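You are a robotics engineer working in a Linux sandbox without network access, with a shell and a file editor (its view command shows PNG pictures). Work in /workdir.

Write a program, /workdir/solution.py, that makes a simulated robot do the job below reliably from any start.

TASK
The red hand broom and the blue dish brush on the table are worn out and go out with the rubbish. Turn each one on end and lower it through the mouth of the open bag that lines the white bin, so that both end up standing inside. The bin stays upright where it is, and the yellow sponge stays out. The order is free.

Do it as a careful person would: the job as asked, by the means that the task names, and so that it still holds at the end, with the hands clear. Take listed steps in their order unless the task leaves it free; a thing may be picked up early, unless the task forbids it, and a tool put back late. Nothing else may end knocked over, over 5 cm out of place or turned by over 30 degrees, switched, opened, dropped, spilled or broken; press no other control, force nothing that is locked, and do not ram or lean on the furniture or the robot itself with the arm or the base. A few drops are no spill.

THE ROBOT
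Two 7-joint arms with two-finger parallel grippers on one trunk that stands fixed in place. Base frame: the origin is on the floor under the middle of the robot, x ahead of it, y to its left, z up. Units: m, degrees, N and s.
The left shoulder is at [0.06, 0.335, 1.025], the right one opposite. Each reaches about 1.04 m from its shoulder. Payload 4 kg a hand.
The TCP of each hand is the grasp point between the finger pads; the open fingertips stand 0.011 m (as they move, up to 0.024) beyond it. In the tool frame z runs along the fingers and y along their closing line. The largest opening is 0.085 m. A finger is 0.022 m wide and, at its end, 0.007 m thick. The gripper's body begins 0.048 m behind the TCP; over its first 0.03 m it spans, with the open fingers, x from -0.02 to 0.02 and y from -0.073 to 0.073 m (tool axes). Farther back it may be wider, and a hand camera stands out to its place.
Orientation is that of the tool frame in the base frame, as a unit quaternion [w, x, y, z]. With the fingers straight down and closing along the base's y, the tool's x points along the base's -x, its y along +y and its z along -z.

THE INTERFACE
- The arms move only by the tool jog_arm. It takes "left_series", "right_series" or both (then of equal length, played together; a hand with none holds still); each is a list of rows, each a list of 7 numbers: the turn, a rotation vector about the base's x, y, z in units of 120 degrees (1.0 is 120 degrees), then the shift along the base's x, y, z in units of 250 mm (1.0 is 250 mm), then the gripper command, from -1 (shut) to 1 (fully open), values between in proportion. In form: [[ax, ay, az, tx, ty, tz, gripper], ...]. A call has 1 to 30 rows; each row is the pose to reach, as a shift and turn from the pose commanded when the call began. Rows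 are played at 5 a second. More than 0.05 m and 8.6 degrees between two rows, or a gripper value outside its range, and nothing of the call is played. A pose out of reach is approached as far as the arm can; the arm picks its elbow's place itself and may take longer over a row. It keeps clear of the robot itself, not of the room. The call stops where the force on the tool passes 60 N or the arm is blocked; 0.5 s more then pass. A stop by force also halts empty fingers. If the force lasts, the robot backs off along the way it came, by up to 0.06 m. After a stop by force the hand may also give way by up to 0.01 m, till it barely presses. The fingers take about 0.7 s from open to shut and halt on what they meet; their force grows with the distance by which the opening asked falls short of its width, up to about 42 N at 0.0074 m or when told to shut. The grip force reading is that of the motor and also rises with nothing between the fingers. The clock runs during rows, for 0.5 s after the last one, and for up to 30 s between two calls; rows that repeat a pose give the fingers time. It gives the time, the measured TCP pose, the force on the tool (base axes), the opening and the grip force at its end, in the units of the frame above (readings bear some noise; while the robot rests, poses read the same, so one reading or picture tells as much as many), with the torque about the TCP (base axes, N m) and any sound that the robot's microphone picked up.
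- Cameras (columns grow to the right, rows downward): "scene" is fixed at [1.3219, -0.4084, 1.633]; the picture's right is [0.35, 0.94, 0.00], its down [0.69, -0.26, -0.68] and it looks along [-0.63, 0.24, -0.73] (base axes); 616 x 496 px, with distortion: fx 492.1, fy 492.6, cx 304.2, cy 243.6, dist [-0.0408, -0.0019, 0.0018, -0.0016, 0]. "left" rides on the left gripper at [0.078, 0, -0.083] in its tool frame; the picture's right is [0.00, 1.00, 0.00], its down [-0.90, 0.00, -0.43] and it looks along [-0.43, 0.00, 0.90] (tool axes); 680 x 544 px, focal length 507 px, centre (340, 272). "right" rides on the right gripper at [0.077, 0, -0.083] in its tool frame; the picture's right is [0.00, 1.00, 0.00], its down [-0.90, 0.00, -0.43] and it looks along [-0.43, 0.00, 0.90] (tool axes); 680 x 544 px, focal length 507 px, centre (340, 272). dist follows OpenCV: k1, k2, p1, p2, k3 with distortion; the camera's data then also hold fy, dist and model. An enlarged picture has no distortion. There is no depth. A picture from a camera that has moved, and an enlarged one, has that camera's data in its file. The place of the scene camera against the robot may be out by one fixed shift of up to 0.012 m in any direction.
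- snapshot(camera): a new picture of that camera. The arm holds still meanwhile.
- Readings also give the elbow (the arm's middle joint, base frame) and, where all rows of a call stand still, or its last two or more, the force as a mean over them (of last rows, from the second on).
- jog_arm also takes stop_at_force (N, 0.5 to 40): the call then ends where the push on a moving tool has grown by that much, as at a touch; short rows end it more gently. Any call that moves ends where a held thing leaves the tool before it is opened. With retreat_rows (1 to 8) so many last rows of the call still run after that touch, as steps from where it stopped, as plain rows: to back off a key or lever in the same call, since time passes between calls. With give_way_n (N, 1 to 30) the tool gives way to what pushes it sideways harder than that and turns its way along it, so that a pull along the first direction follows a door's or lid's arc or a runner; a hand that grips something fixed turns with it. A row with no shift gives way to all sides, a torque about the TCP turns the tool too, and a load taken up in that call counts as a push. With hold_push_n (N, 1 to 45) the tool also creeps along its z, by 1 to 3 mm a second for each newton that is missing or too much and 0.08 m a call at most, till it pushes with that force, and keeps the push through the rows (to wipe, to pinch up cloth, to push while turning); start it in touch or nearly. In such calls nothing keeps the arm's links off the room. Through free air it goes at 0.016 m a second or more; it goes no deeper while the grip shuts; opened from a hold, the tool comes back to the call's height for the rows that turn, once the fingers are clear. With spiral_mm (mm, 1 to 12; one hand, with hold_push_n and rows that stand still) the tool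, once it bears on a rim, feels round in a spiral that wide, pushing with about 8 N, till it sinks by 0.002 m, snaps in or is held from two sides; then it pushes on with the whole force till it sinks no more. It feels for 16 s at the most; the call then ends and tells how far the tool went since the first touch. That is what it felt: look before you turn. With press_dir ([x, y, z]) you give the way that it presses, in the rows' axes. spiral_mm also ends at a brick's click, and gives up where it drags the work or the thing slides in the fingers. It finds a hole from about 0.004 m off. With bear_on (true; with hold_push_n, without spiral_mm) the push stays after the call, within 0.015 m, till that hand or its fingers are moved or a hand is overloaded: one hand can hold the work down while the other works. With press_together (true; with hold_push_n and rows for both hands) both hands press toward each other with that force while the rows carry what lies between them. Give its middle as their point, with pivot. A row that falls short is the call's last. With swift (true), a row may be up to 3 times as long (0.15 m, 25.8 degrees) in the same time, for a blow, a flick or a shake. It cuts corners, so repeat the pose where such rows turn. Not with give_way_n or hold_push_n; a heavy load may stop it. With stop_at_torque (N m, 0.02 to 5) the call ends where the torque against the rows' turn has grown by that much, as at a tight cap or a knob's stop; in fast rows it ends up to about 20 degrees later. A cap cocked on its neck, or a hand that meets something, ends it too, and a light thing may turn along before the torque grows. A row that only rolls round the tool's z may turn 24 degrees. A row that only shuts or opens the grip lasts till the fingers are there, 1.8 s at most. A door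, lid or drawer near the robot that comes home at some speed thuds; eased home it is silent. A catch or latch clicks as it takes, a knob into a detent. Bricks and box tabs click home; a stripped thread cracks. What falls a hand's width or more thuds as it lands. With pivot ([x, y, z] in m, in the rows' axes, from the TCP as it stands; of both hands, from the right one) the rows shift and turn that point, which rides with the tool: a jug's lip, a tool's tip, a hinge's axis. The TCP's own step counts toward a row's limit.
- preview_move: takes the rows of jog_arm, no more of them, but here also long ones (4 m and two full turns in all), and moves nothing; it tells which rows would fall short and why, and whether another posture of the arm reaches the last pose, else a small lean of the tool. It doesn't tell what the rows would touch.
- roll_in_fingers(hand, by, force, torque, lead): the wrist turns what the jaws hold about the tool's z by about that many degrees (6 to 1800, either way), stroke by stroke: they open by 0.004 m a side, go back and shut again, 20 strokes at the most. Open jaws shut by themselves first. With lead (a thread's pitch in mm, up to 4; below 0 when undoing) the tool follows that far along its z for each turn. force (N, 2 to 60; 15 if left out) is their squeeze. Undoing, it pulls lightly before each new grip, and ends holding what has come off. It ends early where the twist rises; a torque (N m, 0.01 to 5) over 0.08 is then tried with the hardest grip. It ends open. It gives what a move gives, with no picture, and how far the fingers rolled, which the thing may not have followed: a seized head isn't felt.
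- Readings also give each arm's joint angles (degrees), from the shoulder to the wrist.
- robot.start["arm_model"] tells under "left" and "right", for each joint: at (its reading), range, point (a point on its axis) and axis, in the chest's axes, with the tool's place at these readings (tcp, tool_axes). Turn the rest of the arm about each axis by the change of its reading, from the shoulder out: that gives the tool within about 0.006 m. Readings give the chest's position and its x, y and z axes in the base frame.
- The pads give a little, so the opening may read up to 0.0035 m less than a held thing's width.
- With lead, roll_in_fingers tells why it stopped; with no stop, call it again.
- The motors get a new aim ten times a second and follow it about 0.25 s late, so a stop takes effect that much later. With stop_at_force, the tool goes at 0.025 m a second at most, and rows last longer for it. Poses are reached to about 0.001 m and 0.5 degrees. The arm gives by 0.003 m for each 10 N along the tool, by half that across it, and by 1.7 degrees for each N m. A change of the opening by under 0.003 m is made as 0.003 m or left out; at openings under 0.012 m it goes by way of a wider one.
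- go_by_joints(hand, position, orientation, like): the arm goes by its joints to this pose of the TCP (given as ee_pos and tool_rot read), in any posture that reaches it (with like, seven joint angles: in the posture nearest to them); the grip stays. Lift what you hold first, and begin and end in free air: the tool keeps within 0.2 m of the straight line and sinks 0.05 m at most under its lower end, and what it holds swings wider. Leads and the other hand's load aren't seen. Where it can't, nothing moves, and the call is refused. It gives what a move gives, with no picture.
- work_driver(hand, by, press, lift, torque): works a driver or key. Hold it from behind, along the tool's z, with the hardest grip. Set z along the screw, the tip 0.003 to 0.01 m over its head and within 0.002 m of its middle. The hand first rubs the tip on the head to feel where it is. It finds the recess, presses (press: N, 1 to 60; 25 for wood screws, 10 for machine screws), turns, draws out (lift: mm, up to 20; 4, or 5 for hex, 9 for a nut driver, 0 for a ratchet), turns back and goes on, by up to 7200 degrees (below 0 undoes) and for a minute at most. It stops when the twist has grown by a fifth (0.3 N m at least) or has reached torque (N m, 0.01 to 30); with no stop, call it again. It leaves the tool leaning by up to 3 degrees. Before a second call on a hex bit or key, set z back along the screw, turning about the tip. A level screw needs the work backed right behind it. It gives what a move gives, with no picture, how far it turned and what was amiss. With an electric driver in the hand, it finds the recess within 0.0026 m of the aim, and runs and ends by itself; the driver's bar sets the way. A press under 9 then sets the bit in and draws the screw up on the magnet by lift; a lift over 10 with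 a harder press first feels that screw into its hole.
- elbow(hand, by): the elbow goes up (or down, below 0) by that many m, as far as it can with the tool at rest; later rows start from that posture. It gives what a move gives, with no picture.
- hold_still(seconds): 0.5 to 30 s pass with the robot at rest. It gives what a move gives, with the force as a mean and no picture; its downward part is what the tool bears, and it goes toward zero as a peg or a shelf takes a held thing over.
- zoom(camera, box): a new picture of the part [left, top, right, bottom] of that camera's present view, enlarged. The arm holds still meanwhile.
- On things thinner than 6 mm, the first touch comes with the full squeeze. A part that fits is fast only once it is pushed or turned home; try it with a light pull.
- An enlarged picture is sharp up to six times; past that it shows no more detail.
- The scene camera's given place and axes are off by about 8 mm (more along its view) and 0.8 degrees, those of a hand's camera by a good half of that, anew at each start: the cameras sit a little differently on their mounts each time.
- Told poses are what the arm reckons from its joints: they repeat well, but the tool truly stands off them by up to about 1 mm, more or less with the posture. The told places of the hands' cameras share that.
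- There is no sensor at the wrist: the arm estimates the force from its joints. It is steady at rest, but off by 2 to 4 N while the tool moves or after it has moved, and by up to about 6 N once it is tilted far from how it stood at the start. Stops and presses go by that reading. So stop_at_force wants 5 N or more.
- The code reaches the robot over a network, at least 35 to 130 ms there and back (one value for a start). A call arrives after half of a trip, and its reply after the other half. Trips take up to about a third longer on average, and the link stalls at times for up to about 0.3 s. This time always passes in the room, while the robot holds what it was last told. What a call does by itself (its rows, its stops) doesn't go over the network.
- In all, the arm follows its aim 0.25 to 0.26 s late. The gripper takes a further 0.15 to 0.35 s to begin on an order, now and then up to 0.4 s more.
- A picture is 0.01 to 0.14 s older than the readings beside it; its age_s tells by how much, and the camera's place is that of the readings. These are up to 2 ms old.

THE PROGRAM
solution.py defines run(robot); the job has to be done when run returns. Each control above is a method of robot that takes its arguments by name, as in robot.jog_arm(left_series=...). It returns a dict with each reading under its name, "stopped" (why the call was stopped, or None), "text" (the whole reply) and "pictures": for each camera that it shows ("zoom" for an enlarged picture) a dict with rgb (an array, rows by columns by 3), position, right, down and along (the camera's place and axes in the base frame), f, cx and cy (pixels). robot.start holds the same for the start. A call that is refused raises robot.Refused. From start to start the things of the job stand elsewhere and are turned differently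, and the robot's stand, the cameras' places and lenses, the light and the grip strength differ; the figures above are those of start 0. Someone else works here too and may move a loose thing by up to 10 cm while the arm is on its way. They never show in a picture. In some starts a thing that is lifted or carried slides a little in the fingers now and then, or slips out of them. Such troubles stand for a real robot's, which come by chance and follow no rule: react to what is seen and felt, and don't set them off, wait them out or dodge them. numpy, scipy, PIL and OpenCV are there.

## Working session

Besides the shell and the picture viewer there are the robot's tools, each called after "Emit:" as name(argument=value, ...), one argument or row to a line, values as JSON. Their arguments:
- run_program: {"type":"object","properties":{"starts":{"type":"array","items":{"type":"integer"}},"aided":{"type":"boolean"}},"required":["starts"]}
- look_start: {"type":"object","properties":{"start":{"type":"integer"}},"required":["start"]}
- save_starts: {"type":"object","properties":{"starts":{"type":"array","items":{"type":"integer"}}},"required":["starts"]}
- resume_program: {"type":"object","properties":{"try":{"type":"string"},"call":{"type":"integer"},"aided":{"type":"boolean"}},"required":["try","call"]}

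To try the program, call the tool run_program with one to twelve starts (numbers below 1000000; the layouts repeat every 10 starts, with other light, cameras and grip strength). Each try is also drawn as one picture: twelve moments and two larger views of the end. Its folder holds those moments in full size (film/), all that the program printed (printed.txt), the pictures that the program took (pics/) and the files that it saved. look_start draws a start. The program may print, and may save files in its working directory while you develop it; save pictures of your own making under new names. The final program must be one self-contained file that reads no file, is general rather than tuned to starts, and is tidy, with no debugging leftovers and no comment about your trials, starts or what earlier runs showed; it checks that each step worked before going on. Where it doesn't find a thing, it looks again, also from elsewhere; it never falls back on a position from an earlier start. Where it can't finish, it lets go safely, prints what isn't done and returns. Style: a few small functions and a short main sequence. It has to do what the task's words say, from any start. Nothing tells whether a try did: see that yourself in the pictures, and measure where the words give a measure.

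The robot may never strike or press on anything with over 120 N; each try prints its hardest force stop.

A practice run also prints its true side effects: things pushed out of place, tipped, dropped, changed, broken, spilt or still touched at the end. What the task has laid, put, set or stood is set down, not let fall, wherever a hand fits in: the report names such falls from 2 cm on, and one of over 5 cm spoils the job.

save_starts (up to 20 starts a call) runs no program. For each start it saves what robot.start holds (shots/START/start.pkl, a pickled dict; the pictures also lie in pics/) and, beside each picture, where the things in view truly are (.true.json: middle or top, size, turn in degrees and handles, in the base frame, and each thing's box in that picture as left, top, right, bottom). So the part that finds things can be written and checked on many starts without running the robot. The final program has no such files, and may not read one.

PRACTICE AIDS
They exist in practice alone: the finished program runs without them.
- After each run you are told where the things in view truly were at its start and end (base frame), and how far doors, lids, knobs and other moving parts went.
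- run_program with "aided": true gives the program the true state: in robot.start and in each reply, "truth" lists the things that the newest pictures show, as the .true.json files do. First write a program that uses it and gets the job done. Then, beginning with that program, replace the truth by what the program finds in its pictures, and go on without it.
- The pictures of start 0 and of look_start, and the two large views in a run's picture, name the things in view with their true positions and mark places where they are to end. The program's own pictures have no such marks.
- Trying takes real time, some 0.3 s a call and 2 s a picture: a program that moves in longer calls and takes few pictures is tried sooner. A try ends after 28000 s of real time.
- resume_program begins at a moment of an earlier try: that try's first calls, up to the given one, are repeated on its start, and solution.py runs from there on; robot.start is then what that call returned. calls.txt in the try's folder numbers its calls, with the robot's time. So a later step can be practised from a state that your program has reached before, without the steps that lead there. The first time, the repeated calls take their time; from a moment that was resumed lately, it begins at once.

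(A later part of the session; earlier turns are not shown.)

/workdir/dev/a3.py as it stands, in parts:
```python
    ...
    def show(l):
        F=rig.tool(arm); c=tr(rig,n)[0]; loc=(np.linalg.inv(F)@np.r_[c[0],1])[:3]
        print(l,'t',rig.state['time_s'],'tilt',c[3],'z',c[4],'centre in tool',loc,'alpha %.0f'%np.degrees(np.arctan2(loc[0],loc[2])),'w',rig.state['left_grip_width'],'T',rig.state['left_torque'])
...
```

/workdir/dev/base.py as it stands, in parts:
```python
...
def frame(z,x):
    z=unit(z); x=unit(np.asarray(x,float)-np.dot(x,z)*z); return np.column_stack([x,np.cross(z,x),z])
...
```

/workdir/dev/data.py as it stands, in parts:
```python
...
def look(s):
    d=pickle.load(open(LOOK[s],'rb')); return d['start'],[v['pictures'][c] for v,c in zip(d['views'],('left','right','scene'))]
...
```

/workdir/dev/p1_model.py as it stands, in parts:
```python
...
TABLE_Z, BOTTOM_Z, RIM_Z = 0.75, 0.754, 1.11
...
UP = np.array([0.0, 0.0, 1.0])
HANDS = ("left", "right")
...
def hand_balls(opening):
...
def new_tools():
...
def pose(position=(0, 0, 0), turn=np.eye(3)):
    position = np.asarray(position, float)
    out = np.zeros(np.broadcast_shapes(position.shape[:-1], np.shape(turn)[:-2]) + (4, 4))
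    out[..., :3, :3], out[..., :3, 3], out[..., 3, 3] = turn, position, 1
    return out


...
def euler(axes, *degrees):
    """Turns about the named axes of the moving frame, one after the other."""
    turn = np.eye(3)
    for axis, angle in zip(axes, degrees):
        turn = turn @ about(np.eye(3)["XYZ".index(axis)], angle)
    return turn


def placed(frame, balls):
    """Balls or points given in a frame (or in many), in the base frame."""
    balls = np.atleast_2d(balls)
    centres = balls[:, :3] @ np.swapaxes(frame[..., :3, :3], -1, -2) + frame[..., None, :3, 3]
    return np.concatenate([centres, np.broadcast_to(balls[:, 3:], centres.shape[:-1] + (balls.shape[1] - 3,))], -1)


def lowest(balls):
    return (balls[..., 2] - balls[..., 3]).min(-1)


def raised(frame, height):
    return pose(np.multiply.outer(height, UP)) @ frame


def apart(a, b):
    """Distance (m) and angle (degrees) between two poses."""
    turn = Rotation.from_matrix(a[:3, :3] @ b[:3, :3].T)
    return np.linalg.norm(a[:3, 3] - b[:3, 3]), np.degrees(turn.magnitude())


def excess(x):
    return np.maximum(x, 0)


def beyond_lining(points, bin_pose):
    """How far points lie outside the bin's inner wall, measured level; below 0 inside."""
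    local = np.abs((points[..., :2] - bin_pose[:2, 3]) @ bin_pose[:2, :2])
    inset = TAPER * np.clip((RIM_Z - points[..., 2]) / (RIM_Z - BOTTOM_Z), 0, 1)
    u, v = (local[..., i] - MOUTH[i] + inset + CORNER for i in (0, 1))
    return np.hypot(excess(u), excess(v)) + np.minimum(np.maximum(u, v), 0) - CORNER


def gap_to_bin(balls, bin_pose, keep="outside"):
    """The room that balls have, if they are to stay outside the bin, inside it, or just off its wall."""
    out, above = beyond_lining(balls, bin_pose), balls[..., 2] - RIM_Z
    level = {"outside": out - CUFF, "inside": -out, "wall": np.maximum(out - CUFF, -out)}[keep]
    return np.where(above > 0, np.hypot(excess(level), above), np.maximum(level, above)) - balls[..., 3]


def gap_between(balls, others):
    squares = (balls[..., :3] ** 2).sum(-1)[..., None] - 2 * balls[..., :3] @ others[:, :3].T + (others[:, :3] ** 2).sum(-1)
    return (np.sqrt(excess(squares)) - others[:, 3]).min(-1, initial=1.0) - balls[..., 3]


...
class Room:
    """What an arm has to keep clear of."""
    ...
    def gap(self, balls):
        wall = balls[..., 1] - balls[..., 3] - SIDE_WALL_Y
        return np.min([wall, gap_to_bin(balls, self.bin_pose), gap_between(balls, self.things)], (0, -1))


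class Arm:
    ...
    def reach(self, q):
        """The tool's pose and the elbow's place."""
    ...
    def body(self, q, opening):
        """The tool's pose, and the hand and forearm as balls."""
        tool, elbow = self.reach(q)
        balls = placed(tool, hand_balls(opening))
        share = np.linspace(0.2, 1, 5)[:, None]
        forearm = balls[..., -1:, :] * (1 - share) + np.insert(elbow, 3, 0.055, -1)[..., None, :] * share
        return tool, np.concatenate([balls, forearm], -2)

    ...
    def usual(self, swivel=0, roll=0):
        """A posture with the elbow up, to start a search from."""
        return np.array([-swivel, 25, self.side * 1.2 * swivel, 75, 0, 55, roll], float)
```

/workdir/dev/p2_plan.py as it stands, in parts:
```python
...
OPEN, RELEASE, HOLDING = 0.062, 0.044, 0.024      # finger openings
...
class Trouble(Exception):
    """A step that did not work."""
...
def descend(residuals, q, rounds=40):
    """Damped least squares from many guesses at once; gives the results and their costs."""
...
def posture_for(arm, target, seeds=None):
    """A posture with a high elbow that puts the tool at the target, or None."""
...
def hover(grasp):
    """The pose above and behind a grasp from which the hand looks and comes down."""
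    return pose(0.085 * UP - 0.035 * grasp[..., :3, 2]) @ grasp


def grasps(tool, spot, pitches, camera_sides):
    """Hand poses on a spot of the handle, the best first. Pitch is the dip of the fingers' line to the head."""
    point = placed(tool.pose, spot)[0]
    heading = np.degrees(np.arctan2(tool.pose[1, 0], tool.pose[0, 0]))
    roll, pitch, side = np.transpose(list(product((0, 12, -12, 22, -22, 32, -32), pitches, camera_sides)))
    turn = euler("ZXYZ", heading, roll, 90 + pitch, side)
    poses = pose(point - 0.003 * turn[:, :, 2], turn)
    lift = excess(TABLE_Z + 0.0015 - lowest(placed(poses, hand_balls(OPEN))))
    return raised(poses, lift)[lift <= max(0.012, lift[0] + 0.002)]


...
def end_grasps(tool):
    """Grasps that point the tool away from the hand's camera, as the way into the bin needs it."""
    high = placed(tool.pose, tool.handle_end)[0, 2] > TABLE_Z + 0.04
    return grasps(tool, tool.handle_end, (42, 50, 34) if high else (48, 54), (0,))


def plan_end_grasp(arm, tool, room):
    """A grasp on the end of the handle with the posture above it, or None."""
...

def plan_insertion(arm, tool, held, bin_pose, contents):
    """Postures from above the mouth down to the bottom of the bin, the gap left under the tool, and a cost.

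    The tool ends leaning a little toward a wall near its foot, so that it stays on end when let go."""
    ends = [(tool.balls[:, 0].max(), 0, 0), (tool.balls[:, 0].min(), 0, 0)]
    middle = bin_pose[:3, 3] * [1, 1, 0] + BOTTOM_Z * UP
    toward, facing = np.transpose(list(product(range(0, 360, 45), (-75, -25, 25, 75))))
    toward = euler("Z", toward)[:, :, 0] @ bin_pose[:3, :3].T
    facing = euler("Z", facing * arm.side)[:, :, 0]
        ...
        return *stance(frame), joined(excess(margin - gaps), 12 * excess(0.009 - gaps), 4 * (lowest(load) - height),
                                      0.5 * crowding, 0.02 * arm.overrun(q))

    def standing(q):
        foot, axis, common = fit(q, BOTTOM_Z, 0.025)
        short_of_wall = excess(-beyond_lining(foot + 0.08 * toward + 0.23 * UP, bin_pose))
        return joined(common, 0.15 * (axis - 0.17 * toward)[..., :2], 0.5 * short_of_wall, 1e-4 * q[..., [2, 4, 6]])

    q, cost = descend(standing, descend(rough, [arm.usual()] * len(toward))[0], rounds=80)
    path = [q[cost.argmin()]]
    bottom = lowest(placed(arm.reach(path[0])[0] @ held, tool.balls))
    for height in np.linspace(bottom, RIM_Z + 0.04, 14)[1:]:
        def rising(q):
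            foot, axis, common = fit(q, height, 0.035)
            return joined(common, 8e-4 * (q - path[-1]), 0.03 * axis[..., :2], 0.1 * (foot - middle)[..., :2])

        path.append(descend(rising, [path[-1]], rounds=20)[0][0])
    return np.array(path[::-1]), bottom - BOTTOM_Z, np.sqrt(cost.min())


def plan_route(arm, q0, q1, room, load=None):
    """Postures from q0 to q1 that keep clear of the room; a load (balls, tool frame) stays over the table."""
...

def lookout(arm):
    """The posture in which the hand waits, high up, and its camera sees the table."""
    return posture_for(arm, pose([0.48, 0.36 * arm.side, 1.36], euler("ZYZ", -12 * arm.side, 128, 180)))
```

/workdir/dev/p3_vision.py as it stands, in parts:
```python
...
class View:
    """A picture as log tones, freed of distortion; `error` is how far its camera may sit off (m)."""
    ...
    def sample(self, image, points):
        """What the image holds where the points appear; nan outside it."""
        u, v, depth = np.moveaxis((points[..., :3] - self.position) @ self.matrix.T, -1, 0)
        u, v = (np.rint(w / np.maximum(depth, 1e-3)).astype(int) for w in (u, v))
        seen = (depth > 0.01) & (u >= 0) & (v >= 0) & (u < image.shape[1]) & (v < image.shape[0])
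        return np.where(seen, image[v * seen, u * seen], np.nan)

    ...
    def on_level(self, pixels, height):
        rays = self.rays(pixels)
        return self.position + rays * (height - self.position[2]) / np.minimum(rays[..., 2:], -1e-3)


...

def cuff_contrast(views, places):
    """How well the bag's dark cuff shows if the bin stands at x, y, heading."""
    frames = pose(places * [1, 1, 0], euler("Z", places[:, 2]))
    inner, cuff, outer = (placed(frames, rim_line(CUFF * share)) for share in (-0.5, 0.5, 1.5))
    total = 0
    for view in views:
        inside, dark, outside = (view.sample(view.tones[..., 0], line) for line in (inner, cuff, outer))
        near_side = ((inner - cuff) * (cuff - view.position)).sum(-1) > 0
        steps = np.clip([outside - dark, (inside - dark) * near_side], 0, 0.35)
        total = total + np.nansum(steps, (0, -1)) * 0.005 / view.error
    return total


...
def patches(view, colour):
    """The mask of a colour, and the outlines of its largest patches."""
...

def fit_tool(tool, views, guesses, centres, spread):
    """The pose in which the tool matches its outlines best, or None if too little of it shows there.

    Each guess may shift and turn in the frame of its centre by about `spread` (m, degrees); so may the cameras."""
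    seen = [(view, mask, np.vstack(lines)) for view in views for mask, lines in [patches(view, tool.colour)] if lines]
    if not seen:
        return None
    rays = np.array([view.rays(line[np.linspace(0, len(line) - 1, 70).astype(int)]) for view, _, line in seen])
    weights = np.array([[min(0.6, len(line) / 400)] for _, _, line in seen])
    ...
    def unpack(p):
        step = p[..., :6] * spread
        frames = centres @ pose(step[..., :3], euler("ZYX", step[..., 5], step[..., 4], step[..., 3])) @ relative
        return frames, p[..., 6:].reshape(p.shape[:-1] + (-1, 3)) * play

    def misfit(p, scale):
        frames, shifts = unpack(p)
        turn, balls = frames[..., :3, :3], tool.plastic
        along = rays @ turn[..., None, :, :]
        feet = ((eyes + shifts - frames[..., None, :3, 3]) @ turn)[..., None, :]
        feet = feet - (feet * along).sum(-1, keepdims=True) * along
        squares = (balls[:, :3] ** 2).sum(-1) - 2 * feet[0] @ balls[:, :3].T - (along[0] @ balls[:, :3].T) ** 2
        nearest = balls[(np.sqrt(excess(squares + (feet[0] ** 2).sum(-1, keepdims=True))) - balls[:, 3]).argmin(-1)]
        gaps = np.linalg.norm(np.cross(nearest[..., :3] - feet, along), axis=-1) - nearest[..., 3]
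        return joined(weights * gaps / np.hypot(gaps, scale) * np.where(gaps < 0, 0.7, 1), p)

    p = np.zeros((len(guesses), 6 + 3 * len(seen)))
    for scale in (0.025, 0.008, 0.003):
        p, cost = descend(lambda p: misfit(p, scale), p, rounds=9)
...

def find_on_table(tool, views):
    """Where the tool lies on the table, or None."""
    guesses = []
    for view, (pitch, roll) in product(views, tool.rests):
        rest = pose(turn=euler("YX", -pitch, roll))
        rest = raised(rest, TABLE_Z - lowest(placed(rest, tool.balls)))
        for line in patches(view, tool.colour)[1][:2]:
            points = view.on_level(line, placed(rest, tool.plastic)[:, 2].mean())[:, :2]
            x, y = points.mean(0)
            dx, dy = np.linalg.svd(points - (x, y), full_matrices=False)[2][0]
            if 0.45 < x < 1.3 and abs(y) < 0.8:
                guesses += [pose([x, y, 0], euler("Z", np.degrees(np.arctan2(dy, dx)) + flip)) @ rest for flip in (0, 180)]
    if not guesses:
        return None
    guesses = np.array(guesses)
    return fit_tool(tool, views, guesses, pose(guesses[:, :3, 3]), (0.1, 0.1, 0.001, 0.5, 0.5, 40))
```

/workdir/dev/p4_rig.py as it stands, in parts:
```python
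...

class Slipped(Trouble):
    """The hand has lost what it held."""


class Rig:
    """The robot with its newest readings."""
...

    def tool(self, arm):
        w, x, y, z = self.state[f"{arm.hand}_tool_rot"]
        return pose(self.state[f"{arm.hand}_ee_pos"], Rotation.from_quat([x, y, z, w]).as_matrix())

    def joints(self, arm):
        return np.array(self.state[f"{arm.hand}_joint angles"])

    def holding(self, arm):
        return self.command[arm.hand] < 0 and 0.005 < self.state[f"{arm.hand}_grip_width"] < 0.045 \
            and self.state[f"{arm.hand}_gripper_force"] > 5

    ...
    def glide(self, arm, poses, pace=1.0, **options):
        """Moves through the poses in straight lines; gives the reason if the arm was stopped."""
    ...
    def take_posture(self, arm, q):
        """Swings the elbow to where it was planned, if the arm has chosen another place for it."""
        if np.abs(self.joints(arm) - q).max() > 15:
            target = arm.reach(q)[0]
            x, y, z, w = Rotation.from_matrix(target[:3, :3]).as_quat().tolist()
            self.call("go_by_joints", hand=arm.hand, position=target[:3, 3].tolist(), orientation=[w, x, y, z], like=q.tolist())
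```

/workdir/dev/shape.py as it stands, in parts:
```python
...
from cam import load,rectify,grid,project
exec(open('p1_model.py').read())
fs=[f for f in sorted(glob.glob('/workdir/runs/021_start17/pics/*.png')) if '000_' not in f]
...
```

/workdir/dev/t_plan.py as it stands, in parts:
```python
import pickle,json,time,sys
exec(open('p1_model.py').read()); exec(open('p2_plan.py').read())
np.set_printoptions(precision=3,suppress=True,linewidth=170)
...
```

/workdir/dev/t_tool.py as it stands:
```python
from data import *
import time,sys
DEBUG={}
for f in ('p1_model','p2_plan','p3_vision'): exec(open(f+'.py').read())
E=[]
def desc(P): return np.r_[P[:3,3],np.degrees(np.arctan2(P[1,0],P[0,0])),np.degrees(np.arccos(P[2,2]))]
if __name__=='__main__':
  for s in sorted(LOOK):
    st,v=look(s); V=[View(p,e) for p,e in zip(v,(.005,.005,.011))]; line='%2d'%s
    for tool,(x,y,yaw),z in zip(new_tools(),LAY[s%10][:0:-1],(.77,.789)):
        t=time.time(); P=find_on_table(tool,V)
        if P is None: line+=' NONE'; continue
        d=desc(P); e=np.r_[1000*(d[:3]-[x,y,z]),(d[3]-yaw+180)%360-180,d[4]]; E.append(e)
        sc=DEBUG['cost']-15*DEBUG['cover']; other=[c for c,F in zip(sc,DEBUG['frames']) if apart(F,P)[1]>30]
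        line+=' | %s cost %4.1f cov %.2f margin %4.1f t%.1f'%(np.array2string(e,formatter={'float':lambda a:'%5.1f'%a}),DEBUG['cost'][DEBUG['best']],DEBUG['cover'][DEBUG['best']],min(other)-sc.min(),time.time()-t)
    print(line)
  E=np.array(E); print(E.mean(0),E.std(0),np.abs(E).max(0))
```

View /tmp/m.png

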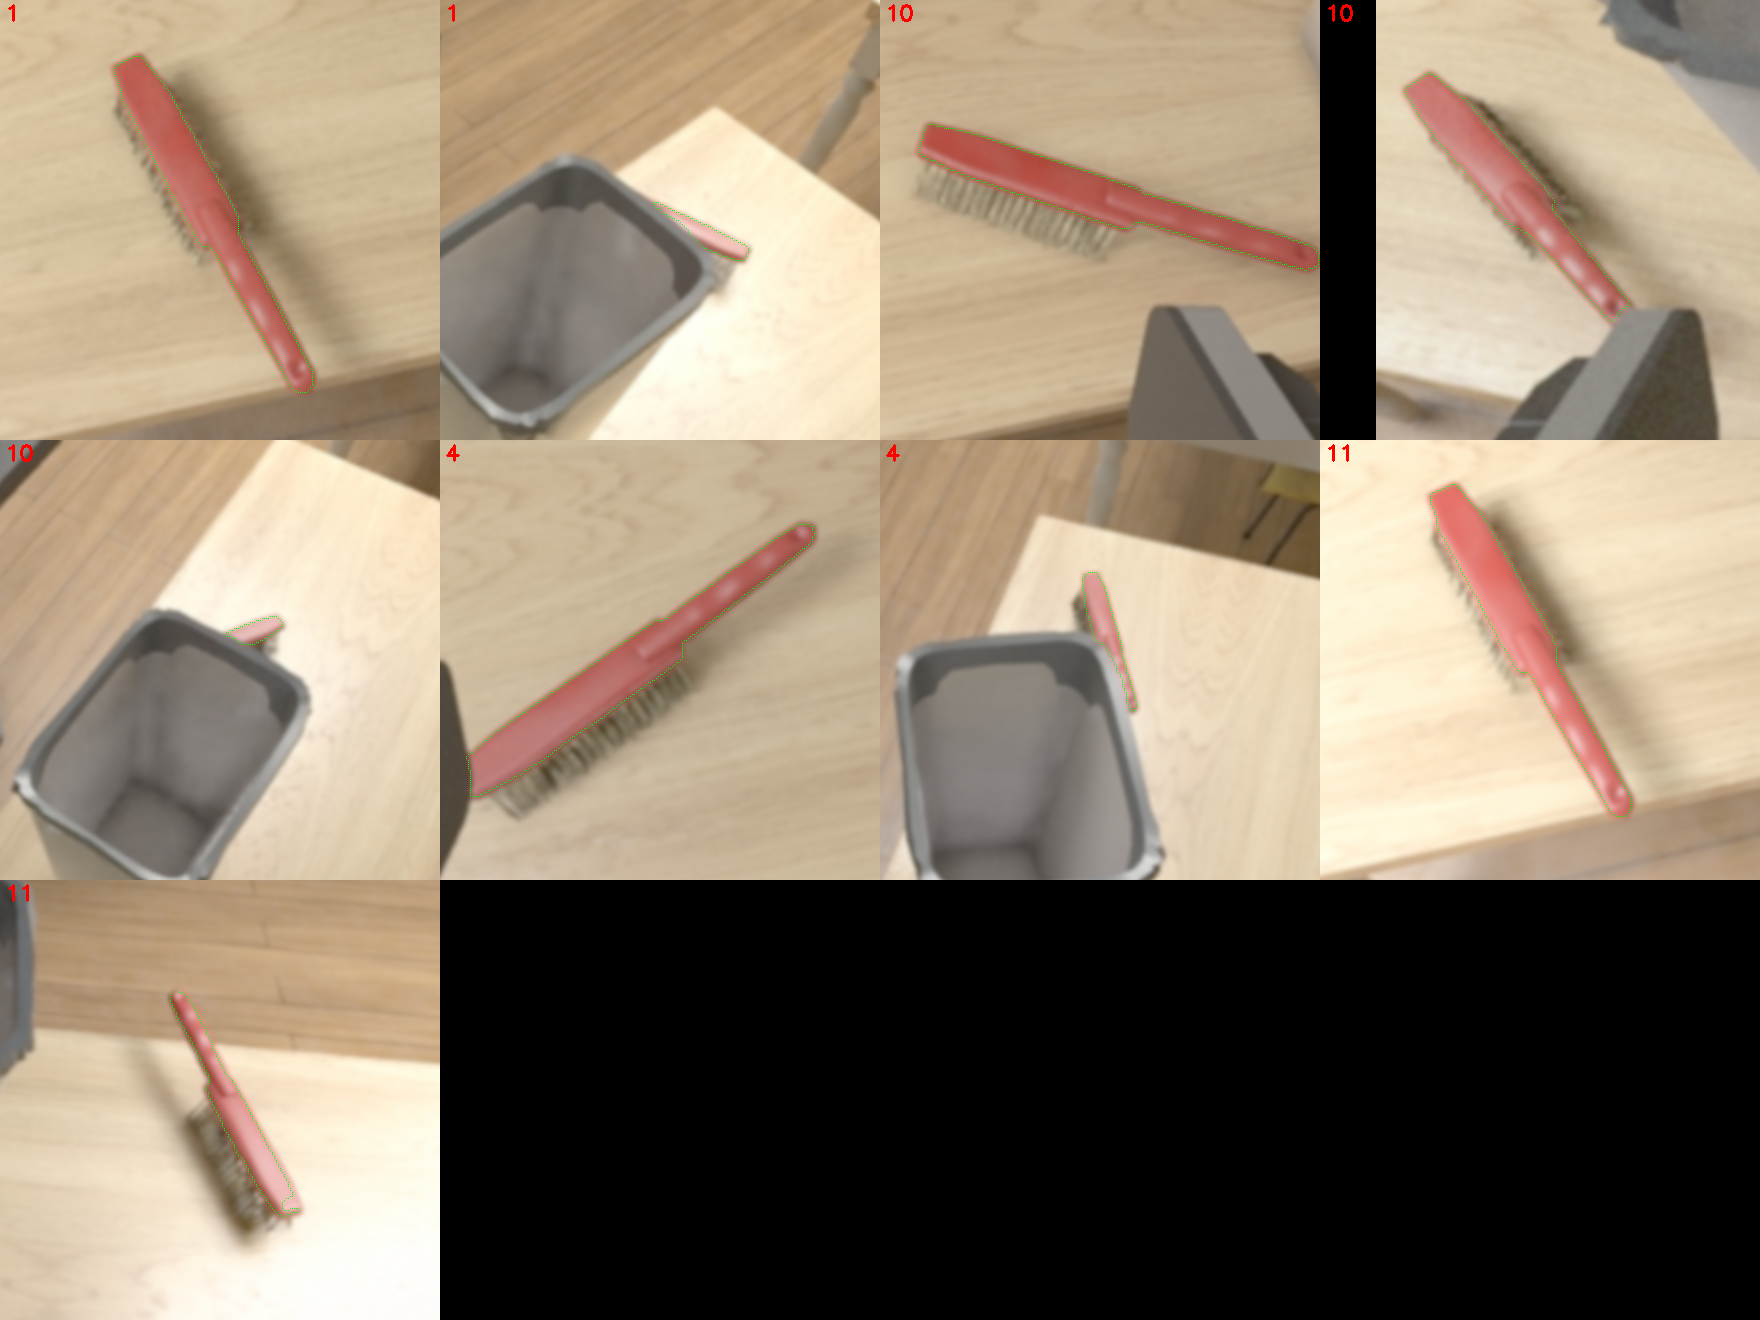

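```bash
cd /workdir/dev; python3 - <<'EOF'
s=open('p3_vision.py').read()
a=s.index('    frames, shifts = unpack(p)\n    shown'); b=s.index('def find_on_table')
s=s[:a]+'''    frames, shifts = unpack(p)
    shown, agreed = [], []
    for (view, mask, _), shift in zip(seen, np.moveaxis(shifts, 1, 0)):
        shown.append(view.sample(mask, placed(frames, tool.plastic)[..., :3] - shift[:, None]))
        agreed.append(shown[-1] == 1 - behind_bristles(tool, frames, view.position))
    best = (cost + handicap - 15 * np.any(agreed, 0).mean(-1)).argmin()
    cover = (np.array(shown)[:, best] > 0).any(0).mean()
    DEBUG.update(cost=cost, score=cost + handicap - 15 * np.any(agreed, 0).mean(-1), cover=cover, best=best, frames=frames, p=p)
    return frames[best] if cover > 0.4 else None


'''+s[b:]
s=s.replace('def fit_tool(tool, views, guesses, centres, spread):','''def behind_bristles(tool, frames, eye):
    """Which balls of the plastic the bristles hide from an eye."""
    sight = placed(np.linalg.inv(frames), eye) - tool.plastic[:, :3]
    ahead = tool.plastic[:, :3] + 0.018 * sight / np.linalg.norm(sight, axis=-1, keepdims=True)
    return gap_between(np.insert(ahead, 3, 0, -1), tool.bristles) < 0


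def fit_tool(tool, views, guesses, centres, spread, handicap=0):''')
s=s.replace('''    return fit_tool(tool, views, guesses, pose(guesses[:, :3, 3]), (0.1, 0.1, 0.001, 0.5, 0.5, 40))
''','''    return fit_tool(tool, views, guesses, pose(guesses[:, :3, 3]), (0.1, 0.1, 0.001, 0.5, 0.5, 40), guesses[:, 2, 2] < 0.9)


def find_in_hand(tool, views, hand, held):
    """The tool's pose in the frame of the hand, where it may have slid or swung between the pads, or None."""
    guesses = hand @ pose(turn=euler("Y", np.array([0, -25, 25, -55, 55]))) @ held
    found = fit_tool(tool, views, guesses, hand, (0.015, 0.001, 0.015, 4, 20, 4), np.array([0, 1, 1, 2, 2]))
    return None if found is None else np.linalg.inv(hand) @ found


def find_in_bin(tool, views, bin_pose):
    """Where the tool stands or lies in the bin, or None."""
    heading, lean, roll = np.transpose(list(product(range(0, 360, 90), (105, 150, -75), range(0, 360, 120))))
    guesses = pose(bin_pose[:3, 3], bin_pose[:3, :3] @ euler("ZYX", heading, lean, roll))
    guesses = raised(guesses, BOTTOM_Z - lowest(placed(guesses, tool.balls)))
    balls = placed(guesses, tool.balls)
    feet = balls[np.arange(len(balls)), balls[..., 2].argmin(-1), :3]
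    found = fit_tool(tool, views, guesses, pose(feet, guesses[:, :3, :3] * 0 + np.eye(3)), (0.07, 0.07, 0.004, 25, 25, 90))
    return found if found is not None and beyond_lining(placed(found, tool.balls), bin_pose).max() < 0.025 else None


def find_sponge(views):
    """Balls round the sponge's green top, or None."""
    for view in sorted(views, key=lambda v: v.error):
        for line in patches(view, "green")[1][:1]:
            points = view.on_level(line[::len(line) // 10], TABLE_Z + 0.03)
            middle = points.mean(0)
            if 0.5 < middle[0] < 1.3 and abs(middle[1]) < 0.75 and 0.06 < np.ptp(points, axis=0).max() < 0.15:
                return np.insert(middle + 0.8 * (points - middle) - 0.014 * UP, 3, 0.018, 1)
    return None
''')
open('p3_vision.py','w').write(s)

s=open('p2_plan.py').read()
s=s.replace('''def grasps(tool, spot, pitches, camera_sides):
    """Hand poses on a spot of the handle, the best first. Pitch is the dip of the fingers' line to the head."""
    point = placed(tool.pose, spot)[0]
''','''def grasps(tool, spot, pitches, camera_sides, depth=0.0):
    """Hand poses on a spot of the handle, the best first. Pitch is the dip of the fingers' line to the head."""
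    point = placed(tool.pose, spot)[0] - depth * UP
''').replace('''    high = placed(tool.pose, tool.handle_end)[0, 2] > TABLE_Z + 0.04
    return grasps(tool, tool.handle_end, (42, 50, 34) if high else (48, 54), (0,))
''','''    if placed(tool.pose, tool.handle_end)[0, 2] > TABLE_Z + 0.04:
        return grasps(tool, tool.handle_end, (54, 47), (0,), depth=0.0095)
    return grasps(tool, tool.handle_end, (48, 54), (0,))
''')
a=s.index('def lookout(')
s=s[:a]+'''def lookout(arm, aside=0.0):
    """The posture in which the hand waits, high up, and its camera sees the table."""
    return posture_for(arm, pose([0.48, (0.36 + aside) * arm.side, 1.36], euler("ZYZ", (100 * aside - 12) * arm.side, 128, 180)))


def over_bin(arm, bin_pose):
    """A posture in which the hand's camera sees the bottom of the bin, or None."""
    dx, dy, _ = bin_pose[:3, 3] - arm.points[1]
    heading = pose(bin_pose[:3, 3], euler("Z", np.degrees(np.arctan2(dy, dx))))
    return posture_for(arm, heading @ pose([-0.08, 0, RIM_Z + 0.1], euler("YZ", 136, 180)))
'''
open('p2_plan.py','w').write(s)

s=open('p4_rig.py').read()
s=s.replace('''class Slipped(Trouble):
    """The hand has lost what it held."""


''','')
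s=s.replace('''    def tool(self, arm):''','''    def look(self):
        return [View(self.call("snapshot", camera=camera)["pictures"][camera], error) for camera, error in CAMERAS.items()]

    def tool(self, arm):''')
open('p4_rig.py','w').write(s)
s=open('p1_model.py').read()
s=s.replace('RNG =','CAMERAS = {"left": 0.005, "right": 0.005, "scene": 0.011}   # how far each may sit off its told place\nRNG =')
open('p1_model.py','w').write(s)
EOF
cat >> p4_rig.py <<'EOF'

    def move(self, arm, poses, pace=0.6, **options):
        """A glide that has to get there."""
        stopped = self.glide(arm, poses, pace, **options)
        if stopped:
            raise Trouble(f"the {arm.hand} arm stopped: {stopped}")

    def travel(self, arm, q, room, load=None):
        """Takes the arm through free air to a posture."""
        path = plan_route(arm, self.joints(arm), q, room, load)
        for part in (path[2:13:2], path[14::2]):
            self.move(arm, arm.reach(part)[0], 1.0 if load is None else 0.7)
            self.take_posture(arm, part[-1])
        if load is not None and not self.holding(arm):
            raise Trouble(f"the {arm.hand} hand lost its load")
EOF
cat > p5_job.py <<'EOF'


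# ---------------------------------------------------------------- the job

class Job:
    """The steps of the job, and what is known of the table."""

    def __init__(self, robot):
        self.rig, self.tools, self.binned = Rig(robot), new_tools(), []
        self.bin_pose, self.bin_views, self.sponge = pose([0.85, 0, 0]), [], np.zeros((0, 4))

    def balls_of(self, tools):
        return np.vstack([np.zeros((0, 4))] + [placed(tool.pose, tool.balls) for tool in tools if tool.pose is not None])

    def room(self, arm, but=None):
        """What is in the way of this arm, apart from one tool."""
        other = next(a for a in self.rig.arms if a is not arm)
        lying = self.balls_of(tool for tool in self.tools if tool is not but and tool not in self.binned)
        return Room(self.bin_pose, np.vstack([other.body(self.rig.joints(other), OPEN)[1][::2], self.sponge, lying]))

    def withdraw(self, arm, aside=0.0):
        q = lookout(arm, aside)
        if apart(self.rig.tool(arm), arm.reach(q)[0])[0] > 0.02:
            self.rig.travel(arm, q, self.room(arm))

    def raise_hands(self):
        for arm in self.rig.arms:
            hand = self.rig.tool(arm)
            back = pose([-0.06, 0, 0.08]) @ hand
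            self.rig.glide(arm, [back, raised(back, excess(RIM_Z + 0.08 - back[2, 3]))])

    def see_table(self, views, tools):
        for tool in tools:
            tool.pose = find_on_table(tool, views)
        sponge = find_sponge(views)
        self.sponge = self.sponge if sponge is None else sponge

    def survey(self, wanted):
        """Finds the bin and the things on the table, from other places too if the wanted tool does not show."""
        views = []
        for aside in (0.0, 0.13, -0.13):
            for arm in self.rig.arms:
                self.withdraw(arm, aside)
            views += self.rig.look()
            self.see_table(views, [tool for tool in self.tools if tool not in self.binned])
            bin_pose, clarity = find_bin(views)
            if clarity > 12:
                self.bin_pose, self.bin_views = bin_pose, views
                if wanted.pose is not None:
                    return
        if not self.bin_views:
            raise Trouble("the bin was not found")

    def pick_up(self, arm, tool, grasp, q):
        """Grasps and lifts the tool; gives its pose in the hand, or None if it lies elsewhere by now."""
        rig, planned = self.rig, tool.pose
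        rig.fingers(arm, OPEN)
        rig.travel(arm, q, self.room(arm))
        self.see_table(rig.look(), [tool])
        if tool.pose is None:
            raise Trouble(f"the {tool.name} is out of sight")
        distance, angle = apart(tool.pose, planned)
        grasp = raised(tool.pose @ np.linalg.inv(planned) @ grasp, 0)
        if distance > 0.03 or angle > 10 or self.room(arm, tool).gap(placed(grasp, hand_balls(OPEN))) < 0.008:
            return None
        try:
            rig.move(arm, [raised(grasp, 0.05)])
            rig.move(arm, [grasp], stop_at_force=9)
            rig.fingers(arm, 0)
            expected = np.linalg.inv(grasp) @ tool.pose
            held = self.see_load(arm, tool, expected)
            if np.linalg.norm((np.linalg.inv(held) - np.linalg.inv(expected))[:3, 3]) > 0.025:
                raise Trouble(f"the {tool.name} is not held where it should be")
        except Trouble:
            rig.fingers(arm, OPEN)
            rig.glide(arm, [hover(grasp)], 0.6)
            raise
        rig.move(arm, [hover(grasp)], 0.4)
        return self.see_load(arm, tool, held)

    def see_load(self, arm, tool, held, views=None):
        """Checks the hold and measures it anew."""
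        if not self.rig.holding(arm):
            raise Trouble(f"the {tool.name} is not in the hand")
        found = find_in_hand(tool, views or self.rig.look(), self.rig.tool(arm), held)
        return held if found is None else found

    def lay_down(self, arm, tool, held, target, q):
        """Carries the tool to the table, feels for it and lets go there."""
        rig = self.rig
        rig.travel(arm, q, self.room(arm, tool), placed(held, tool.balls))
        rig.move(arm, [raised(target, 0.025)], 0.4)
        rig.glide(arm, [raised(target, -0.002)], stop_at_force=6)
        rig.fingers(arm, OPEN)
        rig.move(arm, [hover(target)])
        self.see_table(rig.look(), [tool])

    def bring_over_mouth(self, arm, tool, held):
        """Turns the tool on end over the bin; gives the way down, planned for the hold and bin as seen from there."""
        rig, contents = self.rig, self.balls_of(self.binned)
        path = plan_insertion(arm, tool, held, self.bin_pose, contents)[0]
        for _ in range(4):
            rig.travel(arm, path[0], self.room(arm, tool), placed(held, tool.balls))
            views = rig.look()
            held = self.see_load(arm, tool, held, views)
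            self.see_bin(views)
            path, drop, cost = plan_insertion(arm, tool, held, self.bin_pose, contents, path[-1])
            distance, angle = apart(rig.tool(arm), arm.reach(path[0])[0])
            if distance < 0.03 and angle < 10:
                break
        if drop > 0.03 or cost > 0.3:
            raise Trouble(f"the hand cannot follow the {tool.name} into the bin")
        return arm.reach(path)[0], held

    def see_bin(self, views):
        """Adds new views of the bin to the earlier ones, unless it has moved since."""
        bin_pose, clarity = find_bin(views)
        earlier = cuff_contrast(views, np.array([place_of(self.bin_pose)]))[0]
        self.bin_views = views if clarity > 12 and earlier < 0.5 * clarity else self.bin_views + views
        self.bin_pose = find_bin(self.bin_views)[0]

    def stand_in_bin(self, arm, tool, held):
        """Lowers the tool until it stands on the bottom, lets go and draws the hand out."""
        rig = self.rig
        way, held = self.bring_over_mouth(arm, tool, held)
        rig.move(arm, way[:2], 0.5)
        try:
            for part in (way[2:6], way[6:10], way[10:-1]):
                rig.glide(arm, part, stop_at_force=7) if False else rig.move(arm, part, stop_at_force=8)
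            rig.glide(arm, [way[-1], raised(way[-1], -0.01)], stop_at_force=6)
            tool.pose = rig.tool(arm) @ held
            rig.fingers(arm, RELEASE)
        finally:
            rig.move(arm, [p for p in way[::-1] if p[2, 3] > rig.tool(arm)[2, 3] + 0.01] or way[:1], 0.5)
        self.see_inside(arm, tool)

    def see_inside(self, arm, tool):
        """Looks whether the tool is in the bin, from right over the mouth if need be."""
        self.rig.fingers(arm, 0.085)
        views = self.rig.look()
        found = find_in_bin(tool, views, self.bin_pose)
        q = over_bin(arm, self.bin_pose)
        if q is not None:
            self.rig.travel(arm, q, self.room(arm, tool))
            found = find_in_bin(tool, views + self.rig.look(), self.bin_pose)
        if found is None:
            raise Trouble(f"the {tool.name} does not show in the bin")
        tool.pose = found
        self.binned.append(tool)

    def takers(self, tool):
        """The arms that can put the tool into the bin, the one on its side of the bin first."""
        held = np.linalg.inv(end_grasps(tool)[0]) @ tool.pose
        costs = {arm: plan_insertion(arm, tool, held, self.bin_pose, self.balls_of(self.binned))[2] for arm in self.rig.arms}
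        able = [arm for arm, cost in costs.items() if cost < max(0.06, 1.3 * min(costs.values()))]
        return sorted(able, key=lambda arm: arm.side * (self.bin_pose[1, 3] - tool.pose[1, 3]))

    def use(self, arm):
        for other in self.rig.arms:
            if other is not arm:
                self.withdraw(other)

    def advance(self, tool):
        """One step with a tool that lies on the table: into the bin, or laid so that it can be."""
        takers = self.takers(tool)
        for arm in takers:
            plan = plan_end_grasp(arm, tool, self.room(arm, tool))
            if plan:
                self.use(arm)
                held = self.pick_up(arm, tool, *plan)
                if held is not None:
                    self.stand_in_bin(arm, tool, held)
                return
        for taker in takers:
            plan = plan_turning(self.rig.arms, taker, tool, self.room(taker, tool))
            if plan:
                arm, grasp, q, target, q_new = plan
                self.use(arm)
                held = self.pick_up(arm, tool, grasp, q)
                if held is not None:
                    self.lay_down(arm, tool, held, target, q_new)
                return
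        raise Trouble(f"no hand can take the {tool.name} where it lies")


def run(robot):
    job = Job(robot)
    job.raise_hands()
    for tool in job.tools:
        tool.pose = None
        for _ in range(8):
            try:
                if tool.pose is None:
                    job.survey(tool)
                if tool.pose is None:
                    break
                job.advance(tool)
            except Trouble as trouble:
                print(trouble)
                tool.pose = None
            if tool in job.binned:
                break
    for arm in job.rig.arms:
        job.withdraw(arm)
EOF
python3 - <<'EOF'
s=open('p2_plan.py').read()
s=s.replace('def plan_insertion(arm, tool, held, bin_pose, contents):','def plan_insertion(arm, tool, held, bin_pose, contents, near=None):')
s=s.replace('''    q, cost = descend(standing, descend(rough, [arm.usual()] * len(toward))[0], rounds=80)
    path = [q[cost.argmin()]]
''','''    q, cost = descend(standing, descend(rough, [arm.usual()] * len(toward))[0], rounds=80)
    best = cost.argmin()
    if near is not None:
        q, cost = (np.concatenate(both) for both in zip((q, cost), descend(standing, [near] * len(toward))))
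        best = (np.sqrt(cost) + 5e-4 * np.abs(q - near).max(-1)).argmin()
    path = [q[best]]
''').replace('np.sqrt(cost.min())','np.sqrt(cost[best])')
open('p2_plan.py','w').write(s)
s=open('p3_vision.py').read()
s=s.replace('def cuff_contrast(','''def place_of(frame):
    return frame[0, 3], frame[1, 3], np.degrees(np.arctan2(frame[1, 0], frame[0, 0]))


def cuff_contrast(''')
open('p3_vision.py','w').write(s)
EOF
cat > dbg.py <<'EOF'


# ======== debug tail
import pickle, time, traceback
np.set_printoptions(precision=3, suppress=True, linewidth=200)
DEBUG = {}; TRUTH = {}; G = {'n': 0, 'rig': None, 'k': 0}
NAME = {'dish brush': 'dish brush', 'hand broom': 'hand brush'}
def log(*a): print('[%3d %5.1f]' % (G['n'], G['rig'].state['time_s']), *a)
_call = Rig.call
def call(self, control, **kw):
    G['rig'] = self; rep = _call(self, control, **kw); G['n'] += 1
    for t in rep.get('truth', []):
        if 'centre' in t:
            old = TRUTH.get(t['name'])
            if old and t['name'] in ('rubbish bin', 'sponge') and np.abs(np.subtract(old['centre'], t['centre'])).max() > 0.0015: log('!! MOVED', t['name'], old['centre'], t['centre'], t['yaw'], t['tilt'])
            TRUTH[t['name']] = dict(t, at=G['n'])
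    if rep.get('stopped'): log('stopped:', control, rep['stopped'][:150])
    if 'sound' in rep.get('text', '').lower(): log('SOUND', [l for l in rep['text'].split('\n') if 'sound' in l.lower()])
    return rep
Rig.call = call
_View = View.__init__
def vinit(self, picture, error): _View(self, picture, error); self.raw = (picture, error)
View.__init__ = vinit
def d3(P): return '%s yaw %4.0f tilt %3.0f lean %2.0f' % (P[:3, 3], place_of(P)[2], np.degrees(np.arccos(np.clip(P[2, 2], -1, 1))), np.degrees(np.arccos(abs(P[2, 0]))))
def versus(tool, P):
    t = TRUTH.get(NAME[tool.name]); fresh = t and t['at'] > G['n'] - 3
    if P is None: return 'NONE cover %.2f' % DEBUG.get('cover', -1) + (' truth %s' % t['centre'] if fresh else '')
    other = [c for c, F in zip(DEBUG['score'], DEBUG['frames']) if apart(F, P)[1] > 30] or [99]
    s = d3(P) + ' cost %.0f cov %.2f marg %.1f' % (DEBUG['cost'][DEBUG['best']], DEBUG['cover'], min(other) - DEBUG['score'].min())
    if fresh:
        e = (1000 * (P[:3, 3] - t['centre'])).round().astype(int)
        s += ' | err %s true yaw %.0f tilt %.0f%s' % (e, t['yaw'], t['tilt'], ' !!ERR' if np.abs(e).max() > 15 else '')
    return s
def keep(kind, tool, views, *args):
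    G['k'] += 1; t = TRUTH.get(NAME[tool.name])
    if G.get('aided'): pickle.dump((kind, tool.name, [v.raw for v in views], args, t if t and t['at'] > G['n'] - 3 else None), open('fit_%02d_%s.pkl' % (G['k'], kind), 'wb'))
_t, _h, _b, _fb, _pi, _pt, _pe = find_on_table, find_in_hand, find_in_bin, find_bin, plan_insertion, plan_turning, plan_end_grasp
def find_on_table(tool, views):
    P = _t(tool, views); keep('table', tool, views); log(G['k'], 'table', tool.name, versus(tool, P)); return P
def find_in_hand(tool, views, hand, held):
    H = _h(tool, views, hand, held); keep('hand', tool, views, hand, held); r = G['rig'].state
    al = lambda H: 'alpha %.0f tcp %s' % (np.degrees(np.arctan2(H[0, 0], H[2, 0])), (1000 * np.linalg.inv(H)[:3, 3]).round())
    log(G['k'], 'hand', al(held), '->', 'None' if H is None else al(H), 'w', [(r[h + '_grip_width'], r[h + '_gripper_force']) for h in HANDS if G['rig'].command[h] < -0.9], versus(tool, None if H is None else hand @ H)); return H
def find_in_bin(tool, views, *a):
    P = _b(tool, views, *a); keep('bin', tool, views, *a); log(G['k'], 'inbin', tool.name, versus(tool, P)); return P
def find_bin(views, *a):
    B, c = _fb(views, *a); t = TRUTH.get('rubbish bin')
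    log('bin', len(views), np.array(place_of(B)), 'clarity %.0f' % c, '' if not t else 'err %s %.1f' % ((1000 * (B[:2, 3] - t['centre'][:2])).round(), (place_of(B)[2] - t['yaw'] + 90) % 180 - 90)); return B, c
def plan_insertion(arm, tool, held, B, contents, *a):
    path, drop, cost = _pi(arm, tool, held, B, contents, *a); F, body = arm.body(path, RELEASE); load = placed(F @ held, tool.balls)
    log('insertion', arm.hand, 'drop %.3f cost %.3f gaps %.3f %.3f cont %.3f' % (drop, cost, gap_to_bin(body, B, 'wall').min(), gap_to_bin(load, B, 'wall').min(), gap_between(np.concatenate([body, load], -2), contents).min()), 'q', path[-1].round().astype(int)); return path, drop, cost
def plan_turning(*a):
    r = _pt(*a); log('turning', r and (r[0].hand, r[1][:3, 3], r[3][:3, 3])); return r
_fingers = Rig.fingers
def fingers(self, arm, opening):
    if opening == RELEASE: log('release at', self.tool(arm)[:3, 3], 'F', self.state[arm.hand + '_wrist_force'])
    _fingers(self, arm, opening)
Rig.fingers = fingers
_run = run
def run(robot):
    G['aided'] = 'truth' in robot.start
    for t in robot.start.get('truth', []):
        if 'centre' in t: TRUTH[t['name']] = dict(t, at=0)
    _run(robot)
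    log('END', {k: (t['centre'], t['tilt'], t['size']) for k, t in TRUTH.items() if 'brush' in k}, 'cpu %.0f' % time.process_time())
EOF
cat > build.sh <<'EOF'
#!/bin/bash
cd /workdir/dev
if [ "$1" = final ]; then cat p1_model.py p2_plan.py p3_vision.py p4_rig.py p5_job.py | grep -v 'DEBUG' > ../solution.py
else cat p1_model.py p2_plan.py p3_vision.py p4_rig.py p5_job.py dbg.py $@ > ../solution.py; fi
python3 -m py_compile ../solution.py && wc -l ../solution.py
EOF
chmod +x build.sh; ./build.sh; sed -i "s/sc=DEBUG\['cost'\]-15\*DEBUG\['cover'\]/sc=DEBUG['score']/; s/DEBUG\['cover'\]\[DEBUG\['best'\]\]/DEBUG['cover']/" t_tool.py; python3 t_tool.py | awk '{print}' | grep -o 'margin *[0-9.]*\|^\[.*' | tr '\n' ' '
```

```text
948 ../solution.py
margin  8.1 margin 21.6 margin  6.0 margin  7.6 margin 12.3 margin 10.0 margin  3.9 margin 13.8 margin  4.1 margin 12.8 margin 12.3 margin 10.6 margin 11.0 margin 14.5 margin  9.8 margin  9.7 margin  5.0 margin 15.4 margin 11.0 margin 17.7 margin  5.4 margin 18.5 margin  6.1 margin 14.6 margin 17.6 margin 18.5 margin  6.7 margin 13.1 margin  5.4 margin  8.7 margin  9.2 margin 10.2 margin  5.4 margin 12.9 margin 12.1 margin 13.7 margin  9.5 margin 16.9 margin 13.2 margin 14.5 margin 12.3 margin 17.4 margin 16.3 margin 13.4 margin  8.8 margin 12.8 margin 13.7 margin  9.1 [0.962 2.652 0.011 0.103 0.021] [4.498 4.392 0.027 0.412 0.021] [10.16   9.881  0.124  1.051  0.108] 
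```

Emit:
run_program(
  starts=[1,3],
  aided=true,
)

```text
start 1: the program ran to its end; ended at 187 s after 100 calls; force stops 0; side effects: none; picture: runs/022_start1/film.png
truly, at the start (base frame, m): hand brush middle [0.715, 0.399, 0.789], turned 18.0 degrees; dish brush middle [0.772, -0.419, 0.77], turned -2.0 degrees
truly, at the end (base frame, m): hand brush middle [0.789, 0.066, 0.896], turned 49.0 degrees; rubbish bin top [0.825, 0.0, 0.754], turned 90.0 degrees; dish brush middle [0.827, 0.006, 0.795], turned -122.0 degrees
.86  -0.006  0.873] yaw -178 tilt  82 lean 21 cost 3 cov 0.86 marg 0.3 | err [11  9 -1] true yaw -170 tilt 71
[ 51  94.8] 8 inbin dish brush [ 0.864 -0.004  0.875] yaw -178 tilt  80 lean 18 cost 6 cov 0.86 marg 1.4 | err [15 11  1] true yaw -170 tilt 71
[ 56 101.7] 9 table hand broom [0.717 0.407 0.789] yaw   18 tilt   0 lean 90 cost 7 cov 1.00 marg 7.4 | err [2 8 0] true yaw 18 tilt 0
[ 56 101.7] bin 3 [ 0.82   0.001 92.052] clarity 22 err [-5.  1.] 2.1
[ 56 101.7] insertion left drop 0.001 cost 0.032 gaps 0.016 0.018 cont 0.002 q [16 58 -5 32 -8 55 25]
[ 56 101.7] insertion right drop 0.001 cost 0.018 gaps 0.018 0.021 cont 0.009 q [ 16  66   9  20 -43  63  41]
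[ 64 117.8] 10 table hand broom [0.721 0.398 0.789] yaw   18 tilt   0 lean 90 cost 2 cov 1.00 marg 9.5 | err [ 6 -1  0] true yaw 18 tilt 0
[ 70 124.0] 11 hand alpha -54 tcp [-106.   -0.   20.] -> alpha -52 tcp [-107.    0.   17.] w [(0.0221, 26.4)] [0.721 0.397 0.789] yaw   18 tilt   2 lean 88 cost 11 cov 1.00 marg 14.2 | err [5 1 0] true yaw 18 tilt 0
[ 74 126.3] 12 hand alpha -52 tcp [-107.    0.   17.] -> alpha -52 tcp [-108.    0.   16.] w [(0.0221, 26.3)] [0.702 0.393 0.902] yaw   18 tilt   2 lean 88 cost 5 cov 1.00 marg 108.6 | err [7 2 1] true yaw 18 tilt 1
[ 74 126.3] insertion left drop 0.001 cost 0.028 gaps 0.017 0.019 cont 0.003 q [ 18  58   0  32 -13  55  27]
[ 81 141.1] 13 hand alpha -52 tcp [-108.    0.   16.] -> alpha -53 tcp [-101.    0.   17.] w [(0.0221, 26.5)] [0.787 0.01  1.295] yaw  -30 tilt  98 lean  8 cost 6 cov 1.00 marg 11.9 | err [-4 -1 -1] true yaw -19 tilt 98
[ 81 141.1] bin 3 [ 0.821  0.002 91.538] clarity 19 err [-4.  2.] 1.5
[ 81 141.1] bin 6 [ 0.821  0.001 91.938] clarity 41 err [-4.  1.] 1.9
[ 81 141.1] insertion left drop 0.001 cost 0.032 gaps 0.014 0.019 cont 0.002 q [ 17  58   0  32 -13  55  28]
[ 86 164.4] stopped: jog_arm stopped in row 1 (left hand): the force on the tool changed by as much as was asked; the commanded pose now lies on the row's line, as far along as th
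[ 86 164.4] release at [0.846 0.018 1.023] F [-1.8, 0.4, -1.1]
[ 93 173.9] 14 inbin hand broom [0.782 0.079 0.899] yaw    7 tilt  87 lean  3 cost 22 cov 0.97 marg 0.1 | err [-7 13  3] true yaw 49 tilt 90
[ 98 178.7] 15 inbin hand broom [0.782 0.078 0.899] yaw   11 tilt  87 lean  3 cost 37 cov 0.99 marg 0.5 | err [-7 12  3] true yaw 49 tilt 90
[100 186.7] END {'hand brush': ([0.789, 0.066, 0.896], 90, [0.284, 0.036, 0.078]), 'dish brush': ([0.827, 0.006, 0.795], 158, [0.25, 0.05, 0.039])} cpu 28

start 3: the program ran to its end; ended at 181 s after 99 calls; force stops 0; side effects: none; picture: runs/022_start3/film.png
truly, at the start (base frame, m): hand brush middle [0.741, 0.443, 0.789], turned -30.0 degrees; dish brush middle [0.731, -0.364, 0.77], turned -5.0 degrees; rubbish bin middle [0.715, 0.143, 0.93], turned -180.0 degrees
truly, at the end (base frame, m): hand brush middle [0.722, 0.109, 0.894], turned 154.0 degrees; rubbish bin top [0.715, 0.143, 0.754], turned -180.0 degrees; dish brush middle [0.802, 0.186, 0.865], turned -120.0 degrees
w -142 tilt  83 lean  8 cost 5 cov 0.93 marg 0.0 | err [ 6  9 14] true yaw -120 tilt 116
[ 51  94.3] 8 inbin dish brush [0.808 0.186 0.867] yaw -119 tilt 115 lean 26 cost 5 cov 0.74 marg 0.4 | err [6 0 2] true yaw -120 tilt 116
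[ 56 101.6] 9 table hand broom [0.742 0.438 0.789] yaw  -30 tilt   0 lean 90 cost 5 cov 1.00 marg 13.1 | err [ 1 -5  0] true yaw -30 tilt 0
[ 56 101.6] bin 3 [0.718 0.132 1.5  ] clarity 25 err [  3. -11.] 1.5
[ 56 101.6] insertion left drop 0.000 cost 0.013 gaps 0.023 0.023 cont 0.012 q [  0  37 -22  81   0  23  18]
[ 56 101.6] insertion right drop 0.000 cost 0.015 gaps 0.022 0.022 cont 0.013 q [36 50  1 51 -2 37  1]
[ 63 115.2] 10 table hand broom [0.737 0.451 0.789] yaw  -29 tilt   0 lean 90 cost 4 cov 1.00 marg 12.0 | err [-4  8  0] true yaw -30 tilt 0
[ 69 121.4] 11 hand alpha -54 tcp [-106.    0.   20.] -> alpha -50 tcp [-102.   -0.   21.] w [(0.0216, 34.9)] [0.732 0.451 0.781] yaw  -30 tilt   4 lean 86 cost 5 cov 1.00 marg 109.0 | err [-11   4  -8] true yaw -29 tilt 1
[ 73 124.3] 12 hand alpha -50 tcp [-102.   -0.   21.] -> alpha -50 tcp [-101.   -0.   20.] w [(0.0216, 34.7)] [0.713 0.462 0.896] yaw  -30 tilt   4 lean 86 cost 7 cov 1.00 marg 107.2 | err [-13   3  -6] true yaw -29 tilt 0
[ 73 124.3] insertion left drop 0.000 cost 0.011 gaps 0.023 0.023 cont 0.015 q [  1  37 -21  80  -1  27  19]
[ 79 136.3] 13 hand alpha -50 tcp [-101.   -0.   20.] -> alpha -52 tcp [-100.   -0.   22.] w [(0.0216, 34.7)] [0.687 0.14  1.293] yaw   -4 tilt 100 lean 11 cost 12 cov 1.00 marg 102.4 | err [ 4  2 16] true yaw -14 tilt 98 !!ERR
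[ 79 136.3] bin 3 [0.714 0.125 8.588] clarity 14 err [ -1. -18.] 8.6
[ 79 136.3] bin 6 [0.717 0.13  4.577] clarity 38 err [  2. -13.] 4.6
[ 79 136.3] insertion left drop 0.000 cost 0.013 gaps 0.021 0.023 cont 0.014 q [  2  36 -19  81   0  25  14]
[ 84 159.8] stopped: jog_arm stopped in row 2 (left hand): the force on the tool changed by as much as was asked; the commanded pose now lies on the row's line, as far along as th
[ 84 159.8] release at [0.741 0.105 1.01 ] F [-0.2, -0.7, -1.0]
[ 91 169.8] 14 inbin hand broom [0.731 0.112 0.898] yaw -129 tilt  86 lean  5 cost 35 cov 0.67 marg 3.0 | err [9 3 4] true yaw 154 tilt 82
[ 96 174.6] 15 inbin hand broom [0.731 0.108 0.898] yaw -171 tilt  85 lean  5 cost 60 cov 0.90 marg 2.3 | err [ 9 -1  4] true yaw 154 tilt 82
[ 99 181.3] END {'hand brush': ([0.722, 0.109, 0.894], 82, [0.284, 0.036, 0.078]), 'dish brush': ([0.802, 0.186, 0.865], 116, [0.25, 0.05, 0.039])} cpu 26
```

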